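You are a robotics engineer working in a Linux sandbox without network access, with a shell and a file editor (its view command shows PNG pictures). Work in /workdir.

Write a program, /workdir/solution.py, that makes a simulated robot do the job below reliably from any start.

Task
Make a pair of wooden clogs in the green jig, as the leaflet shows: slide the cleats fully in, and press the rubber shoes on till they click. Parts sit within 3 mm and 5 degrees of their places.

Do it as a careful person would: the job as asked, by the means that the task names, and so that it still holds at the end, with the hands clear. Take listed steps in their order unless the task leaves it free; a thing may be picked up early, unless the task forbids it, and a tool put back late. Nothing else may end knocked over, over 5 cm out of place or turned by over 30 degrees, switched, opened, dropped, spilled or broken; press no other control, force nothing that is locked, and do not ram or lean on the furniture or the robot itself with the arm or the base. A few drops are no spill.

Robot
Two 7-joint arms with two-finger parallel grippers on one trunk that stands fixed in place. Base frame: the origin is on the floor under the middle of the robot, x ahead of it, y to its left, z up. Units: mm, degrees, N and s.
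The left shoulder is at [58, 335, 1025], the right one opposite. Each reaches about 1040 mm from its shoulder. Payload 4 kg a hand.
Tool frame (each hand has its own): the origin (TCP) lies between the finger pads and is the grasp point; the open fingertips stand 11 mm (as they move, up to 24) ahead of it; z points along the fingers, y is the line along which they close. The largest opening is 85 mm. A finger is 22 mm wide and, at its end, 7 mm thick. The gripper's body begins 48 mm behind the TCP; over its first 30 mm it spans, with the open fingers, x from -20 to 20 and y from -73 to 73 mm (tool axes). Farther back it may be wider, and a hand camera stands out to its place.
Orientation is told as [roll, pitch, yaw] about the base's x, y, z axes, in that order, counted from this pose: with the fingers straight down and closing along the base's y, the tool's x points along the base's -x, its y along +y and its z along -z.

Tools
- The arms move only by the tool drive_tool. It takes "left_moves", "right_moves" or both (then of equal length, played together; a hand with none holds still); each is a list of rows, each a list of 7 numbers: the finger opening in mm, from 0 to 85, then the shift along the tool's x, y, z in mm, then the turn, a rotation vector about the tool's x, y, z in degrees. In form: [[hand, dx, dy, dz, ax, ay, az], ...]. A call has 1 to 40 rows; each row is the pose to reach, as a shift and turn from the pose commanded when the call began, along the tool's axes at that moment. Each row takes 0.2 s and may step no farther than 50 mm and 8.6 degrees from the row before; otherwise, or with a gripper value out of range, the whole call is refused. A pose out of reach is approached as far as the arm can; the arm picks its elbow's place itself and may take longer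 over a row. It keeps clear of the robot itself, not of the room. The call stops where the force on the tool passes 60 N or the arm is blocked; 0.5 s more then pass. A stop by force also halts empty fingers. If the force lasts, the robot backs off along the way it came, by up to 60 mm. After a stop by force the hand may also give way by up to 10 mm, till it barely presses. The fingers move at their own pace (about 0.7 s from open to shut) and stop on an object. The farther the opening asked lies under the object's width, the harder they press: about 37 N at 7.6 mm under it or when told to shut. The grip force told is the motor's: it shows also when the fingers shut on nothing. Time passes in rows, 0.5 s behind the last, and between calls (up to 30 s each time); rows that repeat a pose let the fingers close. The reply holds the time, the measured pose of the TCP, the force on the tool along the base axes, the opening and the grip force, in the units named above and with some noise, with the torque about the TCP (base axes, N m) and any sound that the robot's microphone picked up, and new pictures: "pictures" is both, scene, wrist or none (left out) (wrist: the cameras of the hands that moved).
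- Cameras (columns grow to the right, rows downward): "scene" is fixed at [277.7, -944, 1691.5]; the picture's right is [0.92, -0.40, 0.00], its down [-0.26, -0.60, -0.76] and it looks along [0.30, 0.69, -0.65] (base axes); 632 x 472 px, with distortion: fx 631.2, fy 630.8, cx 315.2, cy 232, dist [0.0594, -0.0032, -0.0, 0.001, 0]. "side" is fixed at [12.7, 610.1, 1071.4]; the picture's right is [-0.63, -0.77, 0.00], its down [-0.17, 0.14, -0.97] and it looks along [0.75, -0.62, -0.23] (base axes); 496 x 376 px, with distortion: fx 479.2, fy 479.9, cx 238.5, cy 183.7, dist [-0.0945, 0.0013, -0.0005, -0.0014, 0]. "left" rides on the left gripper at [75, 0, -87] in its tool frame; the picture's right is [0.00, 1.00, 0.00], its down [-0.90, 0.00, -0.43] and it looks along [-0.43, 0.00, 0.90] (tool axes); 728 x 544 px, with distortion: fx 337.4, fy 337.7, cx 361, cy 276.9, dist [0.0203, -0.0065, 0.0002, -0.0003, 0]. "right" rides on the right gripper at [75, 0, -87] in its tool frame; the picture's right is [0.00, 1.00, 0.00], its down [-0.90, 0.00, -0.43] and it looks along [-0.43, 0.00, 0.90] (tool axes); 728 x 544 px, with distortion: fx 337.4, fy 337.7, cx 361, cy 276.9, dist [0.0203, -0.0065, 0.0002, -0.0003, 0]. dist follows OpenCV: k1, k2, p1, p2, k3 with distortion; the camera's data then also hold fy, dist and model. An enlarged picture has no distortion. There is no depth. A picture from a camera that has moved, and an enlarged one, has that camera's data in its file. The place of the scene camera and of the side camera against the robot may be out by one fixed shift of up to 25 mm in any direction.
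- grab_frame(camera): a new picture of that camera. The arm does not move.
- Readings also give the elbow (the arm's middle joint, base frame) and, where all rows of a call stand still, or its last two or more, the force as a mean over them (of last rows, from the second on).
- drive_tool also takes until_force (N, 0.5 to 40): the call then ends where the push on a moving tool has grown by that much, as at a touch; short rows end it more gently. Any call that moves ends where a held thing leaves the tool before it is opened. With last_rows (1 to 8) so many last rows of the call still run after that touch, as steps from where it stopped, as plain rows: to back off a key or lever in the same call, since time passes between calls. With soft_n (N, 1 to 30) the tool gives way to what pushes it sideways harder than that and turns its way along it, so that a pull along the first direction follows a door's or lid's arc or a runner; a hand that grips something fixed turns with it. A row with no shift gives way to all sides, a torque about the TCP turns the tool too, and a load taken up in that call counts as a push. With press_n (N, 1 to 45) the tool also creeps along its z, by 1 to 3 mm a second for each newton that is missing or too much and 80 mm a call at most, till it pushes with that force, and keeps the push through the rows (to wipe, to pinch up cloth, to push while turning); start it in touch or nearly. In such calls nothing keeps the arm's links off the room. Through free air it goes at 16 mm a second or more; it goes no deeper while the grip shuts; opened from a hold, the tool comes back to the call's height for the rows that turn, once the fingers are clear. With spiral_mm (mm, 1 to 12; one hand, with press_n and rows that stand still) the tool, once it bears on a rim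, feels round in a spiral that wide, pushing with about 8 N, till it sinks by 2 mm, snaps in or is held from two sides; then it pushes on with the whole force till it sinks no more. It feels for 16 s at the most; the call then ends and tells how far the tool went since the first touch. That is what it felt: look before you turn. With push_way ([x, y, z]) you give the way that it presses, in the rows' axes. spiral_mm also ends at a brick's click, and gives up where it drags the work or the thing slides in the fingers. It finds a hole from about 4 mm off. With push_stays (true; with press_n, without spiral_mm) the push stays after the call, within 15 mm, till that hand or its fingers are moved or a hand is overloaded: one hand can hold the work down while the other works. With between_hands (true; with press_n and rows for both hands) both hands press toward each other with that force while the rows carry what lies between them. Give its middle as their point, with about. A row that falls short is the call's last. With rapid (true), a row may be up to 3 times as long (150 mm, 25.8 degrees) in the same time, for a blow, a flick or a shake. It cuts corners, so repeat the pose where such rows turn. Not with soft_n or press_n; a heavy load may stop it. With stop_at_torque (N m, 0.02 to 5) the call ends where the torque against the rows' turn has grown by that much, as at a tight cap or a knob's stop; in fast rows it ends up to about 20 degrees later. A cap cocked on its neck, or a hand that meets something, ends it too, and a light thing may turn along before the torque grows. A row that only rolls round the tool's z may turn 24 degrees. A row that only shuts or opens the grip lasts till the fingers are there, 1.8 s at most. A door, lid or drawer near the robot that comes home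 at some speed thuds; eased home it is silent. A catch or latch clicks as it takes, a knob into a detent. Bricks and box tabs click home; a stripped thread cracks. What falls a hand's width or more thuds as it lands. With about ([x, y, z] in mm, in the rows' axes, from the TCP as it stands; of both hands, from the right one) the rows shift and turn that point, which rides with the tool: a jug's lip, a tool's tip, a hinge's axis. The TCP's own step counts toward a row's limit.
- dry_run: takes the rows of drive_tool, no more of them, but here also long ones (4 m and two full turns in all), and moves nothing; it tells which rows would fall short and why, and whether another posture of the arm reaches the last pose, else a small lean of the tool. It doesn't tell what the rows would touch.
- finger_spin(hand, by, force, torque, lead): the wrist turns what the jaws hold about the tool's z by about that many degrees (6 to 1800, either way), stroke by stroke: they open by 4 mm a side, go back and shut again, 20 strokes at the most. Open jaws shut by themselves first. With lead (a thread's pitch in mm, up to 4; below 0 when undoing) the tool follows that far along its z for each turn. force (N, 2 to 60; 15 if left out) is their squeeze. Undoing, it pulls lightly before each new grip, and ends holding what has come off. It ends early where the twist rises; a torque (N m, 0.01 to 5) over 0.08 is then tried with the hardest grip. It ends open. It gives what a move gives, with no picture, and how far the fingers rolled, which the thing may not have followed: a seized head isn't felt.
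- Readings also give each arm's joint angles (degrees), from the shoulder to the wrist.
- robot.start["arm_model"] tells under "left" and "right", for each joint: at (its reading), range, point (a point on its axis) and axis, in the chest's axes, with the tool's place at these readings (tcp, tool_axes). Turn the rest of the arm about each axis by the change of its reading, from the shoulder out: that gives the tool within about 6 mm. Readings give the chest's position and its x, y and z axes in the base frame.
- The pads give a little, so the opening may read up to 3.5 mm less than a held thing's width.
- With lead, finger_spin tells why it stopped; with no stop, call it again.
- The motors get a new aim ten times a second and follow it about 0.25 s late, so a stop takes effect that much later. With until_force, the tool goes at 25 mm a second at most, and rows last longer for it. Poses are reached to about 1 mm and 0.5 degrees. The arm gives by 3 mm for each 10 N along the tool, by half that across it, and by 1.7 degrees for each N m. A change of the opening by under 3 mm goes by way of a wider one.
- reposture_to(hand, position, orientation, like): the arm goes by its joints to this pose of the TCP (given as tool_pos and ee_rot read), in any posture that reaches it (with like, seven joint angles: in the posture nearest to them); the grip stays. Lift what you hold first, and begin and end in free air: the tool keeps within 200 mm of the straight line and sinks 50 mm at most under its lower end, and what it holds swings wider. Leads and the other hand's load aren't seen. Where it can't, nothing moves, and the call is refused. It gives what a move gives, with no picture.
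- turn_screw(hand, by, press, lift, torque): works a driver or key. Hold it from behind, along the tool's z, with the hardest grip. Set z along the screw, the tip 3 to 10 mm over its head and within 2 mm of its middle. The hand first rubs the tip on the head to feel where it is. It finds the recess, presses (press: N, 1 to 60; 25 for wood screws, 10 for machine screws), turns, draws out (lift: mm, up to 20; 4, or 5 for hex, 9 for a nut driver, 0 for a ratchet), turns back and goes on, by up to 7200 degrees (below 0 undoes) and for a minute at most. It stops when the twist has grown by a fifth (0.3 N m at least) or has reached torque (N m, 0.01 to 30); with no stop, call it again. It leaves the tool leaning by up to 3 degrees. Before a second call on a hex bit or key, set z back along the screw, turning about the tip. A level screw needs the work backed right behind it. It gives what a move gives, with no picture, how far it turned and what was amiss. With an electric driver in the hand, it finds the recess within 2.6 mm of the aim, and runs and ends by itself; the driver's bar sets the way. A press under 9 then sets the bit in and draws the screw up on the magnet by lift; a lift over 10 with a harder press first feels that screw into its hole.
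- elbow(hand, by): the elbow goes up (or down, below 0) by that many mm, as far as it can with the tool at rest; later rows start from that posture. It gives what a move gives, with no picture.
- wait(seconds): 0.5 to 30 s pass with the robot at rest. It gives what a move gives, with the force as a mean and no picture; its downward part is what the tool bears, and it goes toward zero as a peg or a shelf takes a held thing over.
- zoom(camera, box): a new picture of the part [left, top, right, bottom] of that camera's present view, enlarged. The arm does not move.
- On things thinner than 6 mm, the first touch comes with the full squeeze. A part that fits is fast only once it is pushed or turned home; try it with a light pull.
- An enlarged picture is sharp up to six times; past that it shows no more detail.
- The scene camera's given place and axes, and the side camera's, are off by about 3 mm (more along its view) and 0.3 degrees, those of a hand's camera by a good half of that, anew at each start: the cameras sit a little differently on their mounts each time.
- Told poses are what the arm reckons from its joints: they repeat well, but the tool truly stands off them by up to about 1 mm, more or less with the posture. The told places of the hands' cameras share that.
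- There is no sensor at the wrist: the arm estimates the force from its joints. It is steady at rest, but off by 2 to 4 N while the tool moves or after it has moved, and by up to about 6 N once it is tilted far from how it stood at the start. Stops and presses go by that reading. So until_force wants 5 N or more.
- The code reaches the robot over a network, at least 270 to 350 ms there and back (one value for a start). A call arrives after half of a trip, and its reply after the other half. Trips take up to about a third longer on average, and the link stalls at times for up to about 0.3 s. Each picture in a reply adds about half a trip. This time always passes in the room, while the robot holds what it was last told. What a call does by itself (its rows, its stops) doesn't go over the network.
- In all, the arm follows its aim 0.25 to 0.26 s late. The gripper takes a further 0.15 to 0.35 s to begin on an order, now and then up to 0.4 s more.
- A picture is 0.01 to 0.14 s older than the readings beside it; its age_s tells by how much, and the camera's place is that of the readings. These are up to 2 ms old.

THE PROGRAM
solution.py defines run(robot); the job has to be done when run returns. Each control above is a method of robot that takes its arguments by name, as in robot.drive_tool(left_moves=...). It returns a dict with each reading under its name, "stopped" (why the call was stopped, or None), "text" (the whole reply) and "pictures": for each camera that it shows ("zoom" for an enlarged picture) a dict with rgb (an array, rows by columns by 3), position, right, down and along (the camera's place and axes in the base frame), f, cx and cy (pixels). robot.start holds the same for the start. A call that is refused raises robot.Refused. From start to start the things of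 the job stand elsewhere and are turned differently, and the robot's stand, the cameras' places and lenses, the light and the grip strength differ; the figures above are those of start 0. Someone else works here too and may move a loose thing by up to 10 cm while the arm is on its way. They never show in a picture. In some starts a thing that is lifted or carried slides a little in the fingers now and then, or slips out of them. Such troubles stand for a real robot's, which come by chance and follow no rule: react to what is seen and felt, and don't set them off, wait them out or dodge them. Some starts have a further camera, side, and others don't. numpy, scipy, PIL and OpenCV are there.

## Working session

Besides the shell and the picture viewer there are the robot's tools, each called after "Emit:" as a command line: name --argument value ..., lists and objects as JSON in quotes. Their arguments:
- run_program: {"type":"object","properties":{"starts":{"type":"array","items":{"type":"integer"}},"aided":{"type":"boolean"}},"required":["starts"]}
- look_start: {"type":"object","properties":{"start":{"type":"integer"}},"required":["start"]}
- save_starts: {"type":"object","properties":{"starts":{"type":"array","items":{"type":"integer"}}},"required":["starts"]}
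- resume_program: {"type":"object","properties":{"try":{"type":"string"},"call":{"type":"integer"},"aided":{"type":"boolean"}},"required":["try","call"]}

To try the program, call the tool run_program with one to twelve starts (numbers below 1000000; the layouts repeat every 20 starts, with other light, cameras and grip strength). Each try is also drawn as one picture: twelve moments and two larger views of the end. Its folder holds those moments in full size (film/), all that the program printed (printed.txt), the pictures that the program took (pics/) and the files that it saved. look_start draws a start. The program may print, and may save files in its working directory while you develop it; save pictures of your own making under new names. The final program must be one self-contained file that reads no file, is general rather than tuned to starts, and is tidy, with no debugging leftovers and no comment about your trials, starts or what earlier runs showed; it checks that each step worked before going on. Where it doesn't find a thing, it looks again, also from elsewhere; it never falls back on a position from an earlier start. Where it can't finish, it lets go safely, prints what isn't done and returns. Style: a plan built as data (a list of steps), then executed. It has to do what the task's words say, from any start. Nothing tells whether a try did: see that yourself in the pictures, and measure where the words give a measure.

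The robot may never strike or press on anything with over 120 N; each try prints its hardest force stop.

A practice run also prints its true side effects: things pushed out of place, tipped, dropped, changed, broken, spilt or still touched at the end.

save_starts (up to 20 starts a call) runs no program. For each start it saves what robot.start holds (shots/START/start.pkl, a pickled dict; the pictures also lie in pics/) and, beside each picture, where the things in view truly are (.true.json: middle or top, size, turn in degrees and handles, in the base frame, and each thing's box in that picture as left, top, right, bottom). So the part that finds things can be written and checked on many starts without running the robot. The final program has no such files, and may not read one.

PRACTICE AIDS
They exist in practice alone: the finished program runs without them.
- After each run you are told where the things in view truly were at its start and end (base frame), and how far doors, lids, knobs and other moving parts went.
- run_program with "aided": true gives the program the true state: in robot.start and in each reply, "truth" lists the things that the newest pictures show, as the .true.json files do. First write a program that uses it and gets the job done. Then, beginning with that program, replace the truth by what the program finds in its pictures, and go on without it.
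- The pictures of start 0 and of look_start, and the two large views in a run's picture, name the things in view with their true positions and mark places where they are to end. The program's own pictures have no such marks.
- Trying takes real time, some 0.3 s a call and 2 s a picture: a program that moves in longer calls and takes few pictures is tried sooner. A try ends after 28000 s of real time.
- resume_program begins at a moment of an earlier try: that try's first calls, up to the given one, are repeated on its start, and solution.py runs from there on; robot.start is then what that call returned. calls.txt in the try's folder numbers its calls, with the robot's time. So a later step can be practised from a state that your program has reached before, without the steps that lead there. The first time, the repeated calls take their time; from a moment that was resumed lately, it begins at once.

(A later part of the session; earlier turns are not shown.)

View /workdir/runs/008_start7/film.png

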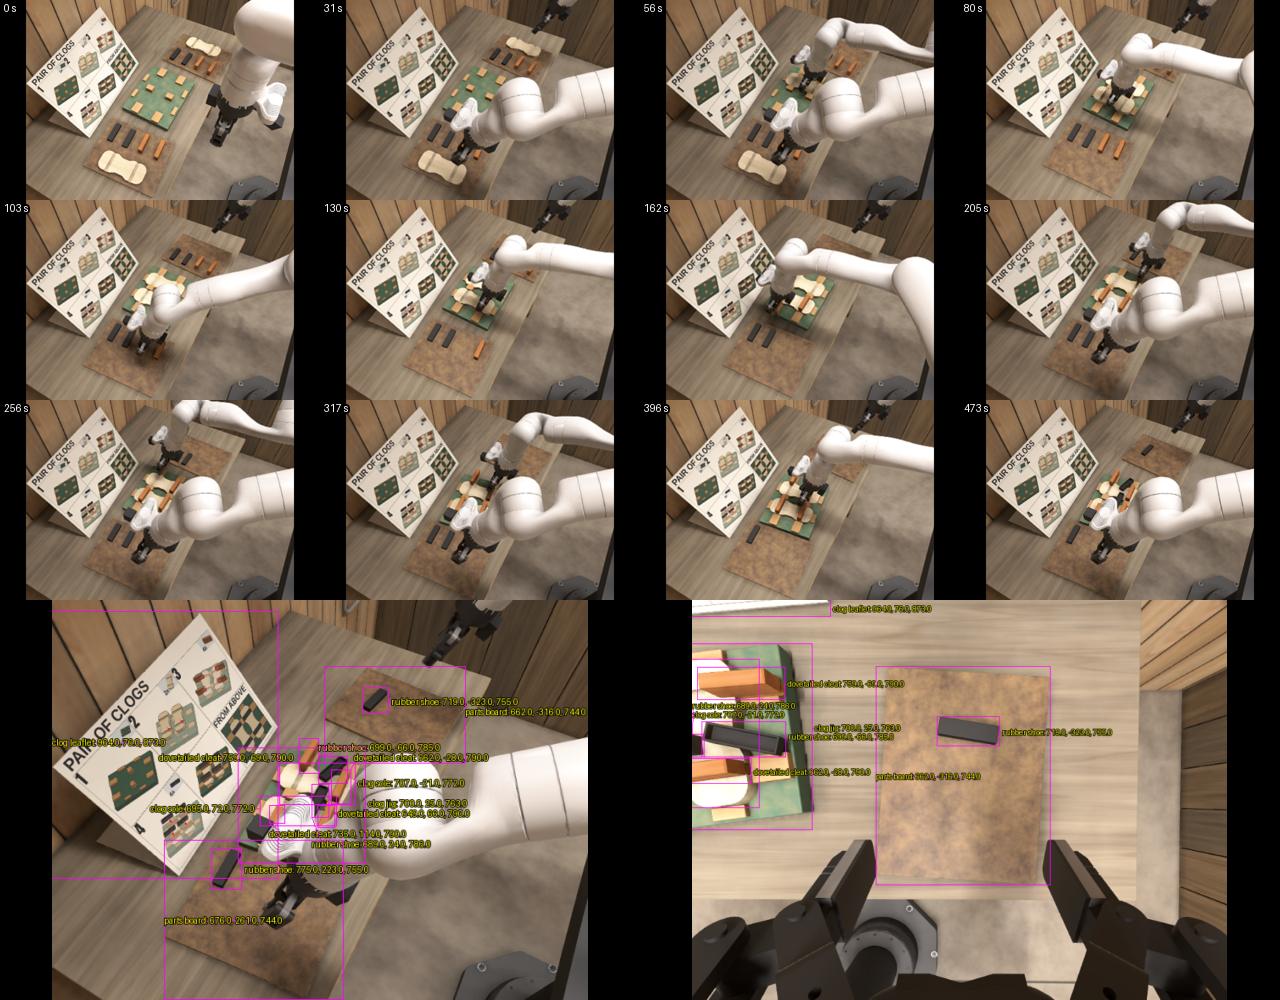

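```bash
cd /workdir && cat src/a_geom.py src/b_vision.py
```

```text
"""Assembles a pair of clogs in the green jig: soles in, cleats slid home, rubber shoes pressed on.

Everything is located by fitting 3-D edge models to the pictures of the hand cameras. The hands
work with the camera on the far side and lean toward the robot, so that a held part and its place
show in one picture. Poses are 4x4 matrices; units are mm, degrees and N.
"""
import cv2
import numpy as np
from scipy.spatial.transform import Rotation

X, Y, Z = np.eye(3)
inv = np.linalg.inv


# ---------------------------------------------------------------- poses

def shift(x=0.0, y=0.0, z=0.0):
    pose = np.eye(4)
    pose[:3, 3] = x, y, z
    return pose


def turn(rotvec):
    pose = np.eye(4)
    pose[:3, :3] = Rotation.from_rotvec(rotvec, degrees=True).as_matrix()
    return pose


def from_step(step):
    """The pose for a shift and a rotation vector."""
    return shift(*step[:3]) @ turn(step[3:])


def to_step(pose):
    return np.r_[pose[:3, 3], Rotation.from_matrix(pose[:3, :3]).as_rotvec(degrees=True)]


def apply(pose, points):
    return np.asarray(points, float) @ pose[:3, :3].T + pose[:3, 3]


def unit(vectors):
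    return vectors / np.maximum(np.linalg.norm(vectors, axis=-1, keepdims=True), 1e-9)


def dot(a, b):
    return (a * b).sum(-1)


# ---------------------------------------------------------------- shapes

def box(x0, x1, y0, y1, z0, z1):
    """A solid, as its pose and half sizes."""
    low, high = np.array([x0, y0, z0], float), np.array([x1, y1, z1], float)
    return shift(*(low + high) / 2), abs(high - low) / 2


def placed(pose, solids):
    return [(pose @ middle, half) for middle, half in solids]


def rectangle(x0, x1, y0, y1):
    (x0, x1), (y0, y1) = sorted((x0, x1)), sorted((y0, y1))
    return [(x0, y0), (x1, y0), (x1, y1), (x0, y1)]


def rim(outline, z, upper=90, lower=0, faint=False):
    """The edges of a counter-clockwise outline, between faces whose normals rise by these angles."""
    edges = []
    for a, b in zip(outline, [*outline[1:], outline[0]]):
        out = unit(np.array([b[1] - a[1], a[0] - b[0], 0.0]))
        normals = [out * np.cos(rise) + Z * np.sin(rise) for rise in np.radians([upper, lower])]
        edges.append((np.r_[a, z], np.r_[b, z], *normals, faint))
    return edges


class Shape:
    """Points along the edges of a thing, and the solids that it is made of."""

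    def __init__(self, edges, solids, spacing=2.5):
        rows = []
        for a, b, first, second, faint in edges:
            length = np.linalg.norm(b - a)
            inset = min(0.5, 2.0 / length)
            for k in np.linspace(inset, 1 - inset, max(1, round(length / spacing) - 1)):
                rows.append((a + k * (b - a), (b - a) / length, first, second, faint))
        self.points, self.ways, self.first, self.second, self.faint = map(np.array, zip(*rows))
        self.solids = solids


# The jig's frame lies on the table under its middle; x runs along the soles, y along the cleats.
PLATE_TOP, RUNWAY_TOP, END_STOP_TOP, CENTRE_STOP_TOP = 24.0, 34.0, 32.0, 46.0
NEST_Y, GROOVE_X = 47.6, 46.0
# A part's frame lies under its middle; the fingers close along its y.
SOLE_HEIGHT, GROOVE_FLOOR, CLEAT_HEIGHT, SHOE_HEIGHT = 16.0, 10.0, 32.0, 13.0


def jig_shape():
    blocks = [(-104.9, 104.9, -129.9, 129.9, 0, PLATE_TOP)]
    for i in (-1, 1):
        x = i * GROOVE_X
        blocks.append((x - 14.85, x + 14.85, -11.85, 11.85, PLATE_TOP, CENTRE_STOP_TOP))
        for j in (-1, 1):
            y = j * NEST_Y
            blocks.append((x - 15.85, x + 15.85, j * 83.4, j * 128.0, PLATE_TOP, RUNWAY_TOP))
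            blocks.append((i * 85.9, i * 100.8, y - 19.85, y + 19.85, PLATE_TOP, END_STOP_TOP))
    edges = [edge for block in blocks for edge in rim(rectangle(*block[:4]), block[5])]
    return Shape(edges, [box(*block) for block in blocks], spacing=4.0)


def sole_shape():
    arc = [(62.1 + 23 * np.cos(a), 12.1 + 23 * np.sin(a)) for a in np.radians(range(0, 91, 15))]
    end = [(51.9, -35.1), *[(x, -y) for x, y in arc[::-1]], *arc, (51.9, 35.1)]
    half = [(40.1, -35.1), (40.1, 35.1), (30, 35.1), (13.3, 27.85), (-13.3, 27.85), (-30, 35.1)]
    outlines = [end, [(-x, -y) for x, y in end], half + [(-x, -y) for x, y in half]]
    solids = [box(-76, 76, -28, 28, 0, SOLE_HEIGHT), box(-85, 85, -15, 15, 0, SOLE_HEIGHT),
              box(24, 69, -35, 35, 0, SOLE_HEIGHT), box(-69, -24, -35, 35, 0, SOLE_HEIGHT)]
    return Shape([edge for outline in outlines for edge in rim(outline, SOLE_HEIGHT)], solids)


def cleat_shape():
    edges = (rim(rectangle(-8, 8, -35, 35), CLEAT_HEIGHT - 1.5, 45, 0)
             + rim(rectangle(-6.5, 6.5, -33.5, 33.5), CLEAT_HEIGHT, 90, 45, faint=True)
             + rim(rectangle(-7.8, 7.8, -35, 35), 0.3, 0, -90))
    return Shape(edges, [box(-8, 8, -35, 35, 0, CLEAT_HEIGHT)], spacing=2.0)


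def shoe_shape():
    outline = rectangle(-10.8, 10.8, -37.8, 37.8)
    edges = rim(outline, SHOE_HEIGHT - 0.2) + rim(outline, 0.3, 0, -90)
    return Shape(edges, [box(-11, 11, -38, 38, 0, SHOE_HEIGHT)], spacing=2.0)


JIG, SOLE, CLEAT, SHOE = jig_shape(), sole_shape(), cleat_shape(), shoe_shape()


# ---------------------------------------------------------------- the gripper, in the tool frame

FULLY_OPEN = 85.0
CAMERA_MOUNT = np.array([[0, -0.9029, -0.4299, 75.0], [1, 0, 0, 0],
                         [0, -0.4299, 0.9029, -87.0], [0, 0, 0, 1]])


def fingertip(opening):
    """How far the fingertips stand ahead of the TCP: they swing forward as they close."""
    sine = 0.643 - (FULLY_OPEN - opening) / 114.3
    return 11.0 + 57.15 * (np.sqrt(1 - sine * sine) - 0.766)


def link(a, b, width, thickness):
    """A bar between two points (y, z) of the fingers' plane."""
    (y0, z0), (y1, z1) = a, b
    pose = shift(0, (y0 + y1) / 2, (z0 + z1) / 2) @ turn(X * np.degrees(np.arctan2(y0 - y1, z1 - z0)))
    return pose, np.array([width, thickness, np.hypot(y1 - y0, z1 - z0) + thickness]) / 2


def gripper_solids(opening):
    inner, tip = opening / 2, fingertip(opening)
    finger = [box(-11, 11, inner, inner + 7.5, tip - 38, tip),
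              box(-8, 8, inner + 7, inner + 14, tip - 45, tip - 12),
              link((inner + 8, tip - 44), (inner + 25, tip - 50), 17, 12),
              link((inner + 7, tip - 45), (12.7, -78), 39, 12),
              link((inner + 25, tip - 50), (inner * 0.6 + 38, -88), 27, 12)]
    return finger + placed(turn(Z * 180), finger) + [box(-37, 37, -22, 22, -140, -61)]


def pads_shape():
    """The edges of the open finger pads that the hand camera sees."""
    inner, tip = FULLY_OPEN / 2, fingertip(FULLY_OPEN)
    edges = []
    for j in (-1, 1):
        lines = [((-6, inner, tip), (6, inner, tip), -j * Y, Z),
                 ((-11, inner, tip - 32), (-11, inner, tip - 6), -j * Y, -X),
                 ((9.6, inner - 0.5, tip - 1.5), (9.6, inner + 8, tip - 1.5), X, Z)]
        edges += [(np.multiply(a, (1, j, 1)), np.multiply(b, (1, j, 1)), *normals, False)
                  for a, b, *normals in lines]
    return Shape(edges, [], spacing=0.7)


PADS = pads_shape()


# ---------------------------------------------------------------- pictures

def hidden(points, eye, solids, margin):
    """Which points have a solid, grown by the margin, between them and the eye."""
    mask = np.zeros(len(points), bool)
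    for pose, half in solids:
        start = (points - pose[:3, 3]) @ pose[:3, :3]
        way = (eye - pose[:3, 3]) @ pose[:3, :3] - start
        way[abs(way) < 1e-9] = 1e-9
        a, b = (-half - margin - start) / way, (half + margin - start) / way
        mask |= np.maximum(np.minimum(a, b).max(1), 0) < np.minimum(np.maximum(a, b).min(1), 1)
    return mask


class Fit:
    """A fitted pose, the share of its visible edges that the picture bears out, and their number."""

    def __init__(self, pose, support, count):
        self.pose, self.support, self.count = pose, support, count

    def good(self, support=0.65, count=25):
        return self.support >= support and self.count >= count


class View:
    """A picture of a hand camera, with the camera's pose and the gripper that stands in its way."""

    def __init__(self, picture, camera, gripper):
        self.image = picture["rgb"].astype(np.float32)
        self.camera, self.eye, self.gripper = camera, camera[:3, 3], gripper
        self.focal = np.array([picture["f"], picture.get("fy", picture["f"])])
        self.centre = np.array([picture["cx"], picture["cy"]])
        self.distortion = picture.get("dist", np.zeros(5))
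        self.size = np.array(self.image.shape[1::-1])

    def project(self, points):
        local = (points - self.eye) @ self.camera[:3, :3]
        x, y = np.moveaxis(local[..., :2] / np.maximum(local[..., 2:], 1.0), -1, 0).clip(-2, 2)
        k1, k2, p1, p2, k3 = self.distortion
        r2 = x * x + y * y
        radial = 1 + r2 * (k1 + r2 * (k2 + r2 * k3))
        bent = [x * radial + 2 * p1 * x * y + p2 * (r2 + 2 * x * x),
                y * radial + 2 * p2 * x * y + p1 * (r2 + 2 * y * y)]
        return np.stack(bent, -1) * self.focal + self.centre

    def colours(self, pixels):
        """The colours at a grid of pixel positions."""
        pixels = pixels.astype(np.float32)
        return cv2.remap(self.image, pixels[..., 0], pixels[..., 1], cv2.INTER_CUBIC,
                         borderMode=cv2.BORDER_REPLICATE).clip(0, 255)

    def in_frame(self, pixels):
        return ((pixels > 4) & (pixels < self.size - 5)).all(-1)

    def shows(self, points, solids=(), margin=1.5):
        return self.in_frame(self.project(points)) & ~hidden(points, self.eye, [*self.gripper, *solids], margin)

    def edge_points(self, shape, pose, solids=(), margin=1.5):
        """The visible edge points of a shape: where they are, their pixels, and the edges' normals there."""
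        points = apply(pose, shape.points)
        sight = unit(self.eye - points) @ pose[:3, :3]
        facing = np.sort([dot(shape.first, sight), dot(shape.second, sight)], axis=0)
        near = np.linalg.norm(self.eye - points, axis=1) < 0.55 * self.focal[0]
        # An edge is left out where the one beside it would blur into it.
        clear = np.where(shape.second[:, 2] < -0.5, facing[1] > 0.15, facing[1] > 0) & (near | ~shape.faint)
        keep = np.flatnonzero(clear)
        keep = keep[self.shows(points[keep], solids, margin)]
        if len(shape.solids) > 1:
            keep = keep[~hidden(points[keep], self.eye, placed(pose, shape.solids), -0.4)]
        points = points[keep]
        pixels = self.project(points)
        along = unit(self.project(points + 0.2 * shape.ways[keep] @ pose[:3, :3].T) - pixels)
        return points, pixels, along[:, ::-1] * (1, -1)

    def nearest_edges(self, pixels, normals, reach):
        """How far along each normal the picture's edge lies, and whether there is one."""
        steps = np.arange(-reach - 1.5, reach + 1.6, 0.25)
        lines = pixels[:, None] + steps[:, None] * normals[:, None]
        along = normals[:, None, ::-1] * (1, -1)
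        profile = sum(self.colours(lines + k * along) for k in (-2, -0.7, 0.7, 2)) / 4
        slope = np.linalg.norm(profile[:, 6:] - profile[:, :-6], axis=2)
        level = profile[:, 3:-3].mean(2)
        before, here, after = slope[:, :-2], slope[:, 1:-1], slope[:, 2:]
        steps = steps[4:-4]
        peaks = (here >= before) & (here > after) & (here > 3 + 0.03 * level[:, 1:-1])
        merit = peaks * np.sqrt(here) * np.exp(-(steps / reach) ** 2)
        rows, best = np.arange(len(pixels)), merit.argmax(1)
        a, b, c = before[rows, best], here[rows, best], after[rows, best]
        return steps[best] + 0.125 * np.clip((a - c) / np.minimum(a - 2 * b + c, -1e-6), -2, 2), merit.max(1) > 0

    def fit(self, shape, start, spread, solids=(), margin=1.5, reaches=(7, 5, 3, 2, 1.5), prior=None):
        """Moves a shape onto the picture's edges.

        spread is how far the pose may be from the prior (else the start), along and about its axes.
        """
        pose, prior = start, start if prior is None else prior
        stiffness = 1 / np.array(spread, float) ** 2
        for reach in reaches:
            points, pixels, normals = self.edge_points(shape, pose, solids, margin)
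            if len(points) < 6:
                return Fit(pose, 0.0, 0)
            offsets, found = self.nearest_edges(pixels, normals, reach)
            own = apply(inv(pose), points)
            slopes = np.stack([dot(self.project(apply(pose @ from_step(0.01 * step), own)) - pixels, normals)
                               for step in np.eye(6)], 1) / 0.01
            away, step = to_step(inv(prior) @ pose), np.zeros(6)
            for scale in (0.6, 0.4, 0.25, 0.25):
                weights = found / (1 + ((offsets - slopes @ step) / (scale * reach)) ** 2)
                weighted = slopes.T * weights
                step = np.linalg.solve(weighted @ slopes + np.diag(stiffness), weighted @ offsets - stiffness * away)
            pose = pose @ from_step(step)
        return Fit(pose, np.mean(found & (abs(offsets - slopes @ step) < 0.8)), len(points))

    def tints(self, colours, table):
        """Brightness, redness and yellowness against the table's colour, on a log scale."""
        red, green, blue = np.moveaxis(np.log((colours + 8) / (table + 8)), -1, 0)
        return green, red - green, green - blue

    def plane(self, centre, radius, scale):
        """The picture laid on a level plane: its points, their colours, and which of them show."""
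        steps = np.arange(-radius, radius + scale / 2, scale)
        points = np.stack([*np.meshgrid(steps, steps, indexing="ij"), np.zeros((len(steps),) * 2)], -1) + centre
        shown = self.shows(points.reshape(-1, 3), margin=2.5).reshape(points.shape[:2])
        return points, self.colours(self.project(points)), shown

    def search(self, shape, height, centre, radius, likeness, most=4, scale=1.5):
        """Rough level poses of a shape near the centre, by its edges at this height and by its colour."""
        points, colours, shown = self.plane(centre + Z * height, radius, scale)
        smooth = cv2.GaussianBlur(np.log(colours + 25), (0, 0), 0.7)
        down, across = np.gradient(smooth, axis=(0, 1))
        edge = ((down + 1j * across) ** 2).sum(-1)
        edge *= shown * np.minimum(np.sqrt(abs(edge)) / 0.08, 1) / (abs(edge) + 1e-9)
        maps = [cv2.GaussianBlur(part.astype(np.float32), (0, 0), 0.8) for part in (edge.real, edge.imag)]
        like = (likeness(colours) * shown).astype(np.float32)
        chosen = (abs(shape.points[:, 2] - height) < 2) & ~shape.faint
        outline, ways = shape.points[chosen], shape.ways[chosen]
        span = np.linalg.norm(outline[:, :2], axis=1).max()
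        half, yaws, scores = int(span / scale) + 2, np.arange(-90, 90, min(5.0, 250 / span)), []
        for yaw in yaws:
            cells = (apply(turn(Z * yaw), outline)[:, :2] / scale).round().astype(np.int32) + half
            normals = -(apply(turn(Z * yaw), ways) @ (1, 1j, 0)) ** 2
            kernel, inside = np.zeros((2 * half + 1,) * 2, complex), np.zeros((2 * half + 1,) * 2, np.float32)
            np.add.at(kernel, tuple(cells.T), normals / len(cells))
            cv2.fillConvexPoly(inside, cv2.convexHull(cells[:, ::-1].copy()), 1.0)
            match = [cv2.filter2D(image, -1, weights.astype(np.float32), borderType=cv2.BORDER_CONSTANT)
                     for image, weights in zip([*maps, like], (kernel.real, kernel.imag, inside / inside.sum()))]
            scores.append((match[0] + match[1]) * match[2])
        scores, poses = np.array(scores), []
        while len(poses) < most and scores.max() > 0.1:
            k, i, j = np.unravel_index(scores.argmax(), scores.shape)
            poses.append(shift(*points[i, j] - Z * height) @ turn(Z * yaws[k]))
            scores[:, np.linalg.norm(points - points[i, j], axis=-1) < 12] = 0
        return poses


def ramp(value, low, high):
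    return np.clip((value - low) / (high - low), 0, 1)


def greenness(colours):
    red, green, blue = np.moveaxis(np.log(colours + 8), -1, 0)
    return ramp(green - red, -0.03, 0.03) * ramp(green - blue, 0.0, 0.08)


def find_jig(view):
    """The jig's pose from one picture: the largest green patch gives its distance by its known size."""
    green = cv2.morphologyEx((greenness(cv2.blur(view.image, (5, 5))) > 0.5).astype(np.uint8),
                             cv2.MORPH_OPEN, np.ones((5, 5), np.uint8))
    patches = cv2.findContours(green, cv2.RETR_EXTERNAL, cv2.CHAIN_APPROX_SIMPLE)[0]
    for patch in sorted(patches, key=cv2.contourArea, reverse=True)[:3]:
        pixels = cv2.convexHull(patch)[:, 0]
        rays = np.c_[(pixels - view.centre) / view.focal, np.ones(len(pixels))] @ view.camera[:3, :3].T
        if len(rays) < 4 or rays[:, 2].max() > -0.2:
            continue
        middle, sides, _ = cv2.minAreaRect((rays[:, :2] / -rays[:, 2:]).astype(np.float32))
        depth = np.sqrt(JIG.solids[0][1][:2].prod() * 4 / np.prod(sides))
        centre = view.eye + depth * np.r_[middle, -1] - Z * PLATE_TOP
        for start in view.search(JIG, RUNWAY_TOP, centre, 190, lambda colours: greenness(colours), most=2):
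            fit = view.fit(JIG, start, (20, 20, 20, 0.2, 0.2, 5), reaches=(10, 8, 5, 3, 2, 1.5))
            if fit.good(0.75, 250):
                return fit.pose
    return None


def table_colour(view, jig):
    """The colour of the bare table round the jig, which tells the camera's colour cast."""
    _, colours, shown = view.plane(jig[:3, 3] - X * 135, 120, 4.0)
    strip = colours[27:34][shown[27:34]]
    return np.median(strip, axis=0)


def sole_likeness(light, red, yellow):
    return ramp(light, -0.15, 0.1) * ramp(red, 0.12, 0.06) * ramp(yellow, 0.17, 0.11)


def cleat_likeness(light, red, yellow):
    return ramp(red + yellow, 0.33, 0.45)


def shoe_likeness(light, red, yellow):
    return ramp(light, -0.35, -0.6) * ramp(red + yellow, 0.15, 0.03)
```

```bash
cd /workdir && cat src/c_hand.py src/d_job.py src/z_debug.py build.sh dev.py
```

```text
# ---------------------------------------------------------------- hands

TOOL_DOWN = turn(Y * 180)
CAMERA_AHEAD = turn(X * 180)


def leaning(lean):
    """The tool's turn with its camera on the far side and the wrist leaning toward the robot."""
    return turn(-Y * lean) @ CAMERA_AHEAD


def between(a, b, share):
    pose = a @ turn(share * to_step(inv(a) @ b)[3:])
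    pose[:3, 3] = a[:3, 3] + share * (b[:3, 3] - a[:3, 3])
    return pose


def gap(a, b):
    """The distance and the angle between two poses."""
    step = to_step(inv(a) @ b)
    return np.linalg.norm(step[:3]), np.linalg.norm(step[3:])


class Hand:
    """One arm with its gripper and camera. aim is the commanded pose, pose the measured one."""

    def __init__(self, robot, side):
        self.robot, self.side = robot, side
        self.read(robot.start)
        self.aim, self.grip, self.mount = self.pose, FULLY_OPEN, CAMERA_MOUNT
        self.sounds = []
        model = robot.start["arm_model"][side]
        chest = np.array(robot.start["chest axes"]).T
        joints = np.array(model["point"]) @ chest.T + robot.start["chest position"]
        self.shoulder = joints[1]
        self.arm_length = np.linalg.norm(joints[3] - joints[1]) + np.linalg.norm(joints[5] - joints[3])
        self.hand_length = np.linalg.norm(np.subtract(model["tcp"], model["point"][5]))
        self.roll_sign = np.sign(np.dot(model["axis"][6], model["tool_axes"][2]))

    def read(self, reply):
        self.pose = shift(*reply[f"{self.side}_tool_pos"])
        self.pose[:3, :3] = Rotation.from_euler("xyz", reply[f"{self.side}_ee_rot"], degrees=True).as_matrix()
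        self.pose = self.pose @ TOOL_DOWN
        self.force = np.array(reply[f"{self.side}_wrist_force"])
        self.opening = reply[f"{self.side}_grip_width"]
        self.joints = reply[f"{self.side}_joint angles"]
        self.stopped = reply["stopped"]

    def stretch(self, pose):
        """How far the arm is stretched for this pose of the tool, as a share of its length."""
        return np.linalg.norm(apply(pose, -Z * self.hand_length) - self.shoulder) / self.arm_length

    def play(self, path, **options):
        """Plays poses as rows. Returns whether all of them were reached."""
        for first in range(0, len(path), 40):
            part, origin = path[first:first + 40], self.aim
            rows = [[self.grip, *map(float, to_step(inv(origin) @ pose))] for pose in part]
            reply = self.robot.drive_tool(**{f"{self.side}_moves": rows}, pictures="none", **options)
            self.read(reply)
            self.sounds += [line for line in reply["text"].splitlines() if "click" in line]
            if self.stopped or "out of reach" in reply["text"]:
                passed = [between(a, b, k) for a, b in zip([origin, *part], part) for k in np.linspace(0, 1, 21)]
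                self.aim = min(passed, key=lambda pose: sum(gap(pose, self.pose)))
                if max(gap(self.aim, self.pose)) > 1.5:
                    self.aim = self.pose
                return False
            self.aim = part[-1]
        return True

    def move(self, *goals, pace=35.0, rest=1, **options):
        """Goes through the goals in straight lines, at no more than pace mm a row."""
        path = []
        for a, b in zip([self.aim, *goals], goals):
            distance, angle = gap(a, b)
            count = max(1, int(np.ceil(1.2 * max(distance / pace, angle / 8.0))))
            shares = np.arange(1, count + 1) / count
            path += [between(a, b, k) for k in shares - 0.03 * np.sin(2 * np.pi * shares)]
        return self.play(path + path[-1:] * rest, **options)

    def travel(self, *goals, **options):
        """A move through free air, after which the measured pose tells where the aim truly is."""
        arrived = self.move(*goals, **options)
        self.aim = between(self.aim, self.pose, 1.0 if max(gap(self.aim, self.pose)) > 2.5 else 0.25)
        return arrived

    def settle_on(self, goal, weights, tries=6):
        """Nudges the tool until its weighted offsets from the goal are under 1: the joints stick a little."""
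        for _ in range(tries):
            offset = np.r_[goal[:3, 3] - self.pose[:3, 3], goal[:3, :3] @ to_step(inv(self.pose) @ goal)[3:]]
            if max(abs(offset * weights)) < 1:
                break
            self.move(shift(*self.aim[:3, 3] + 0.7 * offset[:3]) @ turn(0.7 * offset[3:])
                      @ shift(*-self.aim[:3, 3]) @ self.aim)

    def set_grip(self, opening):
        self.grip = float(np.clip(opening, 0, FULLY_OPEN))
        self.play([self.aim])

    def face_camera_ahead(self):
        """Rolls the tool by half a turn, the way that takes the last joint toward its middle."""
        roll = to_step(inv(self.aim) @ CAMERA_AHEAD)[5]
        roll = min((roll, roll - np.sign(roll) * 360), key=lambda r: abs(self.joints[6] + self.roll_sign * r))
        self.play([self.aim @ turn(Z * roll * k / 9) for k in range(1, 6)])
        self.play([self.aim @ turn(Z * roll * k / 9) for k in range(1, 5)])

    def look(self):
        picture = self.robot.grab_frame(camera=self.side)["pictures"][self.side]
        return View(picture, self.pose @ self.mount, placed(self.pose, gripper_solids(self.opening)))

    def calibrate(self):
        """Finds how the camera sits on its mount, from the open finger pads in its picture."""
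        view = self.look()
        view.gripper = []
        fit = view.fit(PADS, self.pose, (3, 3, 3, 0.01, 0.01, 0.15), reaches=(10, 8, 5, 3, 2, 1.5))
        if fit.good(0.8):
            self.mount = inv(fit.pose) @ view.camera
        return fit.good(0.8)


# ---------------------------------------------------------------- the job

class Kind:
    def __init__(self, name, shape, height, width, tip_height, seat, likeness):
        self.name, self.shape, self.height, self.width = name, shape, height, width
        self.tip_height, self.seat, self.likeness = tip_height, seat, likeness


SOLE_KIND = Kind("sole", SOLE, SOLE_HEIGHT, 55.6, 2.5, PLATE_TOP, sole_likeness)
CLEAT_KIND = Kind("cleat", CLEAT, CLEAT_HEIGHT, 70.0, 16.0, RUNWAY_TOP, cleat_likeness)
SHOE_KIND = Kind("shoe", SHOE, SHOE_HEIGHT, 76.0, 2.0, RUNWAY_TOP + CLEAT_HEIGHT - 10, shoe_likeness)
KINDS = (SOLE_KIND, CLEAT_KIND, SHOE_KIND)


def grasp(kind, lean):
    """The tool's pose in the frame of a part that it holds."""
    sine, cosine = np.sin(np.radians(lean)), np.cos(np.radians(lean))
    tip = kind.tip_height + 9 * sine
    middle = (tip + kind.height) / 2
    return shift(z=middle) @ leaning(lean) @ shift(z=(middle - tip) / cosine - fingertip(kind.width))


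def lifted(pose, height):
    return shift(z=height - pose[2, 3]) @ pose


class Job:
    def __init__(self, robot):
        self.hands = {side: Hand(robot, side) for side in ("left", "right")}
        self.jig = None
        self.table = {}
        self.done = {}

    def sign(self, hand):
        return 1 if hand.side == "left" else -1

    def park(self, hand):
        goal = shift(*self.jig[:3, 3] + (-110, self.sign(hand) * 290, 225)) @ leaning(25)
        hand.travel(lifted(hand.aim, max(hand.aim[2, 3], self.jig[2, 3] + 130)), goal, rest=2)

    def prepare(self):
        for hand in self.hands.values():
            hand.face_camera_ahead()
            hand.travel(shift(580, self.sign(hand) * 300, 1000) @ leaning(25))
        for hand in self.hands.values():
            hand.travel(shift(580, self.sign(hand) * 30, 1000) @ leaning(25), rest=2)
            log('calibrated', hand.calibrate(), hand.mount[:3, 3])
            view = hand.look()
            self.jig = find_jig(view)
            self.table[hand] = table_colour(view, self.jig)
            log('jig', to_step(self.jig), self.table[hand])
            self.park(hand)

    def detect(self, hand, view, kind, centre, radius):
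        def likeness(colours):
            return kind.likeness(*view.tints(colours, self.table[hand]))
        fits = [view.fit(kind.shape, start, (5, 5, 5, 0.3, 0.3, 5), reaches=(5, 4, 3, 2, 1.5))
                for start in view.search(kind.shape, kind.height - 0.5, centre, radius, likeness, most=8)]
        found = []
        for fit in sorted(fits, key=lambda fit: -fit.support):
            if fit.good(0.7, 50) and all(gap(fit.pose, other.pose)[0] > 20 for other in found):
                found.append(fit)
        log('detect', kind.name, [(to_step(f.pose)[[0, 1, 2, 5]], round(f.support, 2), f.count) for f in found])
        show(view, [(kind.shape, f.pose) for f in found], 'det')
        return [fit.pose for fit in found]

    def slot(self, hand, kind, row):
        return shift(row * GROOVE_X, self.sign(hand) * NEST_Y, kind.seat)

    def installed(self):
        return [solid for (kind, *_), pose in self.done.items() for solid in placed(self.jig @ pose, kind.shape.solids)]

    def pick(self, hand, kind, place):
        self.park(hand)
        centre = self.jig[:3, 3] + (0, self.sign(hand) * 300, 9)
        parts = [p for p in self.detect(hand, hand.look(), kind, centre, 240) if abs((inv(self.jig) @ p)[1, 3]) > 135]
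        part = min(parts, key=lambda p: p[0, 3])
        lean = next(a for a in range(15, 50, 3)
                    if max(hand.stretch(shift(z=50) @ p @ grasp(kind, a)) for p in (part, self.jig @ place)) < 0.94)
        grip = grasp(kind, lean)
        hand.grip = min(FULLY_OPEN, kind.width + 24)
        hand.travel(shift(z=45) @ part @ grip, rest=2)
        view = hand.look()
        fit = view.fit(kind.shape, part, (3, 3, 3, 0.3, 0.3, 3))
        log('close', lean, to_step(fit.pose), fit.support, fit.count)
        show(view, [(kind.shape, fit.pose)], 'close')
        part = fit.pose
        hand.travel(shift(z=18) @ part @ grip)
        hand.settle_on(shift(z=18) @ part @ grip, np.array([1, 1, 1, 1, 1, 1]) / 0.8)
        hand.move(shift(z=-18) @ hand.aim, pace=5, until_force=10)
        held = inv(hand.pose) @ part
        hand.set_grip(0)
        held = inv(hand.pose) @ part
        log('held', hand.opening, to_step(inv(held) @ inv(grip)))
        held = inv(grip) @ from_step(to_step(grip @ held) * (1, 0, 1, 0, 1, 0))
        return held

    def observe(self, hand, kind, held):
        view = hand.look()
        fit = view.fit(kind.shape, hand.pose @ held, (2, 0.5, 1.5, 0.3, 2, 0.3), margin=-1.2)
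        log('in hand', to_step(inv(hand.pose @ held) @ fit.pose), fit.support, fit.count)
        solids = placed(fit.pose, kind.shape.solids) + self.installed()
        jig = view.fit(JIG, self.jig, (2, 2, 2, 0.15, 0.15, 0.5), solids, margin=1.0)
        log('jig', to_step(jig.pose), jig.support, jig.count)
        show(view, [(kind.shape, fit.pose, [], -1.2), (JIG, jig.pose, solids, 1.0)], 'hover')
        self.jig = jig.pose
        return view, inv(hand.pose) @ fit.pose

    def carry(self, hand, held, place, height):
        part = hand.pose @ held
        z = self.jig[2, 3] + height
        hand.travel(lifted(part, z) @ inv(held), lifted(self.jig @ place, z) @ inv(held), pace=25)

    def report(self, hand, held, text):
        log(text, to_step(inv(self.jig) @ hand.pose @ held), hand.force, hand.opening, hand.sounds)

    def sole(self, hand, row):
        kind, out = SOLE_KIND, self.sign(hand)
        place = self.slot(hand, kind, row)
        held = self.pick(hand, kind, place)
        self.carry(hand, held, place, 53)
        view, held = self.observe(hand, kind, held)

        def tool(x=0, y=0, z=0):
            return self.jig @ shift(x, y * out, z) @ place @ inv(held)
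        hand.travel(tool(0, 2, 27), tool(0, 2, 14), pace=6)
        hand.settle_on(tool(0, 2, 14), 1 / np.array([0.35, 1, 1, 0.5, 0.5, 0.4]))
        self.report(hand, held, 'low')
        hand.move(shift(0, -2.5 * out, 0) @ hand.aim)
        self.report(hand, held, 'side')
        hand.move(shift(z=-18) @ hand.aim, pace=3, until_force=10)
        self.report(hand, held, 'down')
        hand.set_grip(kind.width + 10)
        hand.travel(shift(z=50) @ hand.aim, rest=2)
        view = hand.look()
        jig = view.fit(JIG, self.jig, (2, 2, 2, 0.15, 0.15, 0.5), self.installed() + placed(self.jig @ place, SOLE.solids))
        self.jig = jig.pose
        fit = view.fit(SOLE, self.jig @ place, (2, 2, 2, 1, 1, 2), placed(self.jig, JIG.solids), margin=0)
        log('placed', to_step(inv(self.jig) @ fit.pose), fit.support, fit.count, jig.support)
        show(view, [(SOLE, fit.pose, placed(self.jig, JIG.solids), 0)], 'after')
        self.done[kind, hand, row] = inv(self.jig) @ fit.pose

    def cleat(self, hand, row):
        kind, out = CLEAT_KIND, self.sign(hand)
        sole = from_step(to_step(self.done[SOLE_KIND, hand, 0]) * (1, 1, 0, 0, 0, 1)) @ shift(z=PLATE_TOP)
        place = sole @ shift(row * GROOVE_X, 0, GROOVE_FLOOR)
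        start = place @ shift(y=out * 73)
        held = self.pick(hand, kind, start)
        self.carry(hand, held, start, 48)

        def tool(x=0, y=0, z=0):
            return self.jig @ place @ shift(x, y * out, z) @ inv(held)
        hand.travel(tool(0, 73, 4), pace=6, rest=2)
        view, held = self.observe(hand, kind, held)
        hand.travel(tool(0, 73, 3))
        hand.settle_on(tool(0, 73, 3), 1 / np.array([0.35, 1, 1, 0.4, 0.6, 0.4]))
        self.report(hand, held, 'low')
        hand.move(shift(z=-7) @ hand.aim, pace=2, until_force=6)
        self.report(hand, held, 'down')
        hand.move(shift(z=-1) @ hand.aim)
        self.report(hand, held, 'down')
        for k in (5, 5, 15, 20, 20, 6, 4, 3):
            hand.move(shift(y=-out * k) @ hand.aim, pace=3, until_force=25)
            self.report(hand, held, 'slide')
        hand.move(hand.pose)
        hand.set_grip(kind.width + 8)
        hand.travel(shift(z=40) @ hand.aim, rest=2)
        view = hand.look()
        jig = view.fit(JIG, self.jig, (2, 2, 2, 0.15, 0.15, 0.5), self.installed() + placed(self.jig @ place, CLEAT.solids))
        self.jig = jig.pose
        fit = view.fit(CLEAT, self.jig @ place, (2, 2, 2, 1, 1, 2), self.installed(), margin=0)
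        log('placed', to_step(inv(self.jig) @ fit.pose), fit.support, fit.count, jig.support)
        show(view, [(CLEAT, fit.pose, self.installed(), 0)], 'after')
        self.done[kind, hand, row] = inv(self.jig) @ fit.pose

    def shoe(self, hand, row):
        kind, out = SHOE_KIND, self.sign(hand)
        cleat = from_step(to_step(self.done[CLEAT_KIND, hand, row]) * (1, 1, 0, 0, 0, 1)) @ shift(z=RUNWAY_TOP)
        place = cleat @ shift(z=CLEAT_HEIGHT - 10)
        held = self.pick(hand, kind, place)
        self.carry(hand, held, place, 78)

        def tool(x=0, y=0, z=0):
            return self.jig @ place @ shift(x, y * out, z) @ inv(held)
        hand.travel(tool(0, 0, 15), pace=6, rest=2)
        view, held = self.observe(hand, kind, held)
        hand.travel(tool(0, 0, 13))
        hand.settle_on(tool(0, 0, 13), 1 / np.array([0.4, 0.4, 1, 0.6, 0.6, 0.5]))
        self.report(hand, held, 'low')
        for k in (3, 2, 2, 2, 2, 3, 3, 3, 3, 3, 3):
            hand.move(shift(z=-k) @ hand.aim, pace=2)
            self.report(hand, held, 'press')
            if hand.force[2] > 40:
                break
        hand.move(hand.pose)
        hand.set_grip(kind.width + 6)
        hand.travel(shift(z=40) @ hand.aim, rest=2)
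        view = hand.look()
        jig = view.fit(JIG, self.jig, (2, 2, 2, 0.15, 0.15, 0.5), self.installed() + placed(self.jig @ place, SHOE.solids))
        self.jig = jig.pose
        fit = view.fit(SHOE, self.jig @ place, (2, 2, 2, 1, 1, 2), margin=0)
        log('placed', to_step(inv(self.jig) @ fit.pose), fit.support, fit.count, jig.support)
        show(view, [(SHOE, fit.pose, [], 0)], 'after')
        self.done[kind, hand, row] = inv(self.jig) @ fit.pose


PLAN = [("sole", "right", 0), ("sole", "left", 0),
        ("cleat", "left", -1), ("cleat", "left", 1), ("cleat", "right", -1), ("cleat", "right", 1),
        ("shoe", "right", -1), ("shoe", "right", 1), ("shoe", "left", -1), ("shoe", "left", 1)]


def run(robot):
    job = Job(robot)
    job.prepare()
    for what, side, row in PLAN:
        log('=====', what, side, row)
        getattr(job, what)(job.hands[side], row)
        job.park(job.hands[side])


import pickle
from PIL import Image
np.set_printoptions(precision=2, suppress=True, linewidth=200)
_n = [0, 0]
def log(*a): print(f'[{_n[1]}]', *a, flush=True)
def show(view, items, name, scale=2):
    im = cv2.resize(view.image.astype(np.uint8), None, fx=scale, fy=scale, interpolation=cv2.INTER_CUBIC)
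    for shape, pose, *rest in items:
        P, uv, n = view.edge_points(shape, pose, *rest)
        if not len(P): continue
        off, found = view.nearest_edges(uv, n, 1.5)
        for u, ok in zip(uv, found & (abs(off) < .8)):
            cv2.circle(im, tuple(((u + .5) * scale - .5).round().astype(int)), 1, (0, 0, 255) if ok else (255, 0, 0), -1)
    _n[0] += 1
    Image.fromarray(im).save(f'v{_n[1]:03d}_{_n[0]:02d}_{name}.jpg', quality=88)
class Spy:
    def __init__(s, robot): s.r = robot; s.start = robot.start; s.f = open('trace.txt', 'w')
    def __getattr__(s, name):
        def call(**k):
            r = getattr(s.r, name)(**k); _n[1] += 1
            if name == 'drive_tool':
                h = 'left' if 'left_moves' in k else 'right'
                extra = [l for l in r['text'].split('\n') if not l.startswith(('left_', 'right_', 'chest', 'time_s')) and 'joints allow' not in l]
                print(_n[1], r['time_s'], h, len(k[h + '_moves']), r[h + '_tool_pos'], r[h + '_ee_rot'], 'F', r[h + '_wrist_force'], 'M', r[h + '_moment'], r[h + '_grip_width'], r[h + '_finger_force'], r[h + '_joint angles'], extra, file=s.f, flush=True)
                if extra and not all('as much as was asked' in e for e in extra): log('NOTE', extra)
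            return r
        return call
_look = Hand.look
def look(self):
    v = _look(self)
    pickle.dump(dict(camera=v.camera, gripper=v.gripper, pose=self.pose, opening=self.opening, side=self.side, focal=v.focal, centre=v.centre, dist=v.distortion), open(f'c{_n[1]:03d}.pkl', 'wb'))
    return v
Hand.look = look
_run = run
def run(robot): _run(Spy(robot))
#!/bin/sh
cd /workdir; cat src/[a-z]_*.py > solution.py; python3 -c "import solution"
import pickle,json,os,sys,glob
from PIL import Image
for f in sorted(glob.glob('/workdir/src/[a-y]_*.py')): exec(compile(open(f).read(),f,'exec'))
np.set_printoptions(precision=2,suppress=True,linewidth=200)
def draw(view,items,scale=2):
    im=cv2.resize(view.image.astype(np.uint8),None,fx=scale,fy=scale,interpolation=cv2.INTER_CUBIC)
    for shape,pose,*rest in items:
        P,uv,n=view.edge_points(shape,pose,*rest)
        if not len(P): continue
        off,found=view.nearest_edges(uv,n,1.5)
        for u,ok in zip(uv,found&(abs(off)<.8)): cv2.circle(im,tuple(((u+.5)*scale-.5).round().astype(int)),1,(0,0,255) if ok else (255,0,0),-1)
    return im
```

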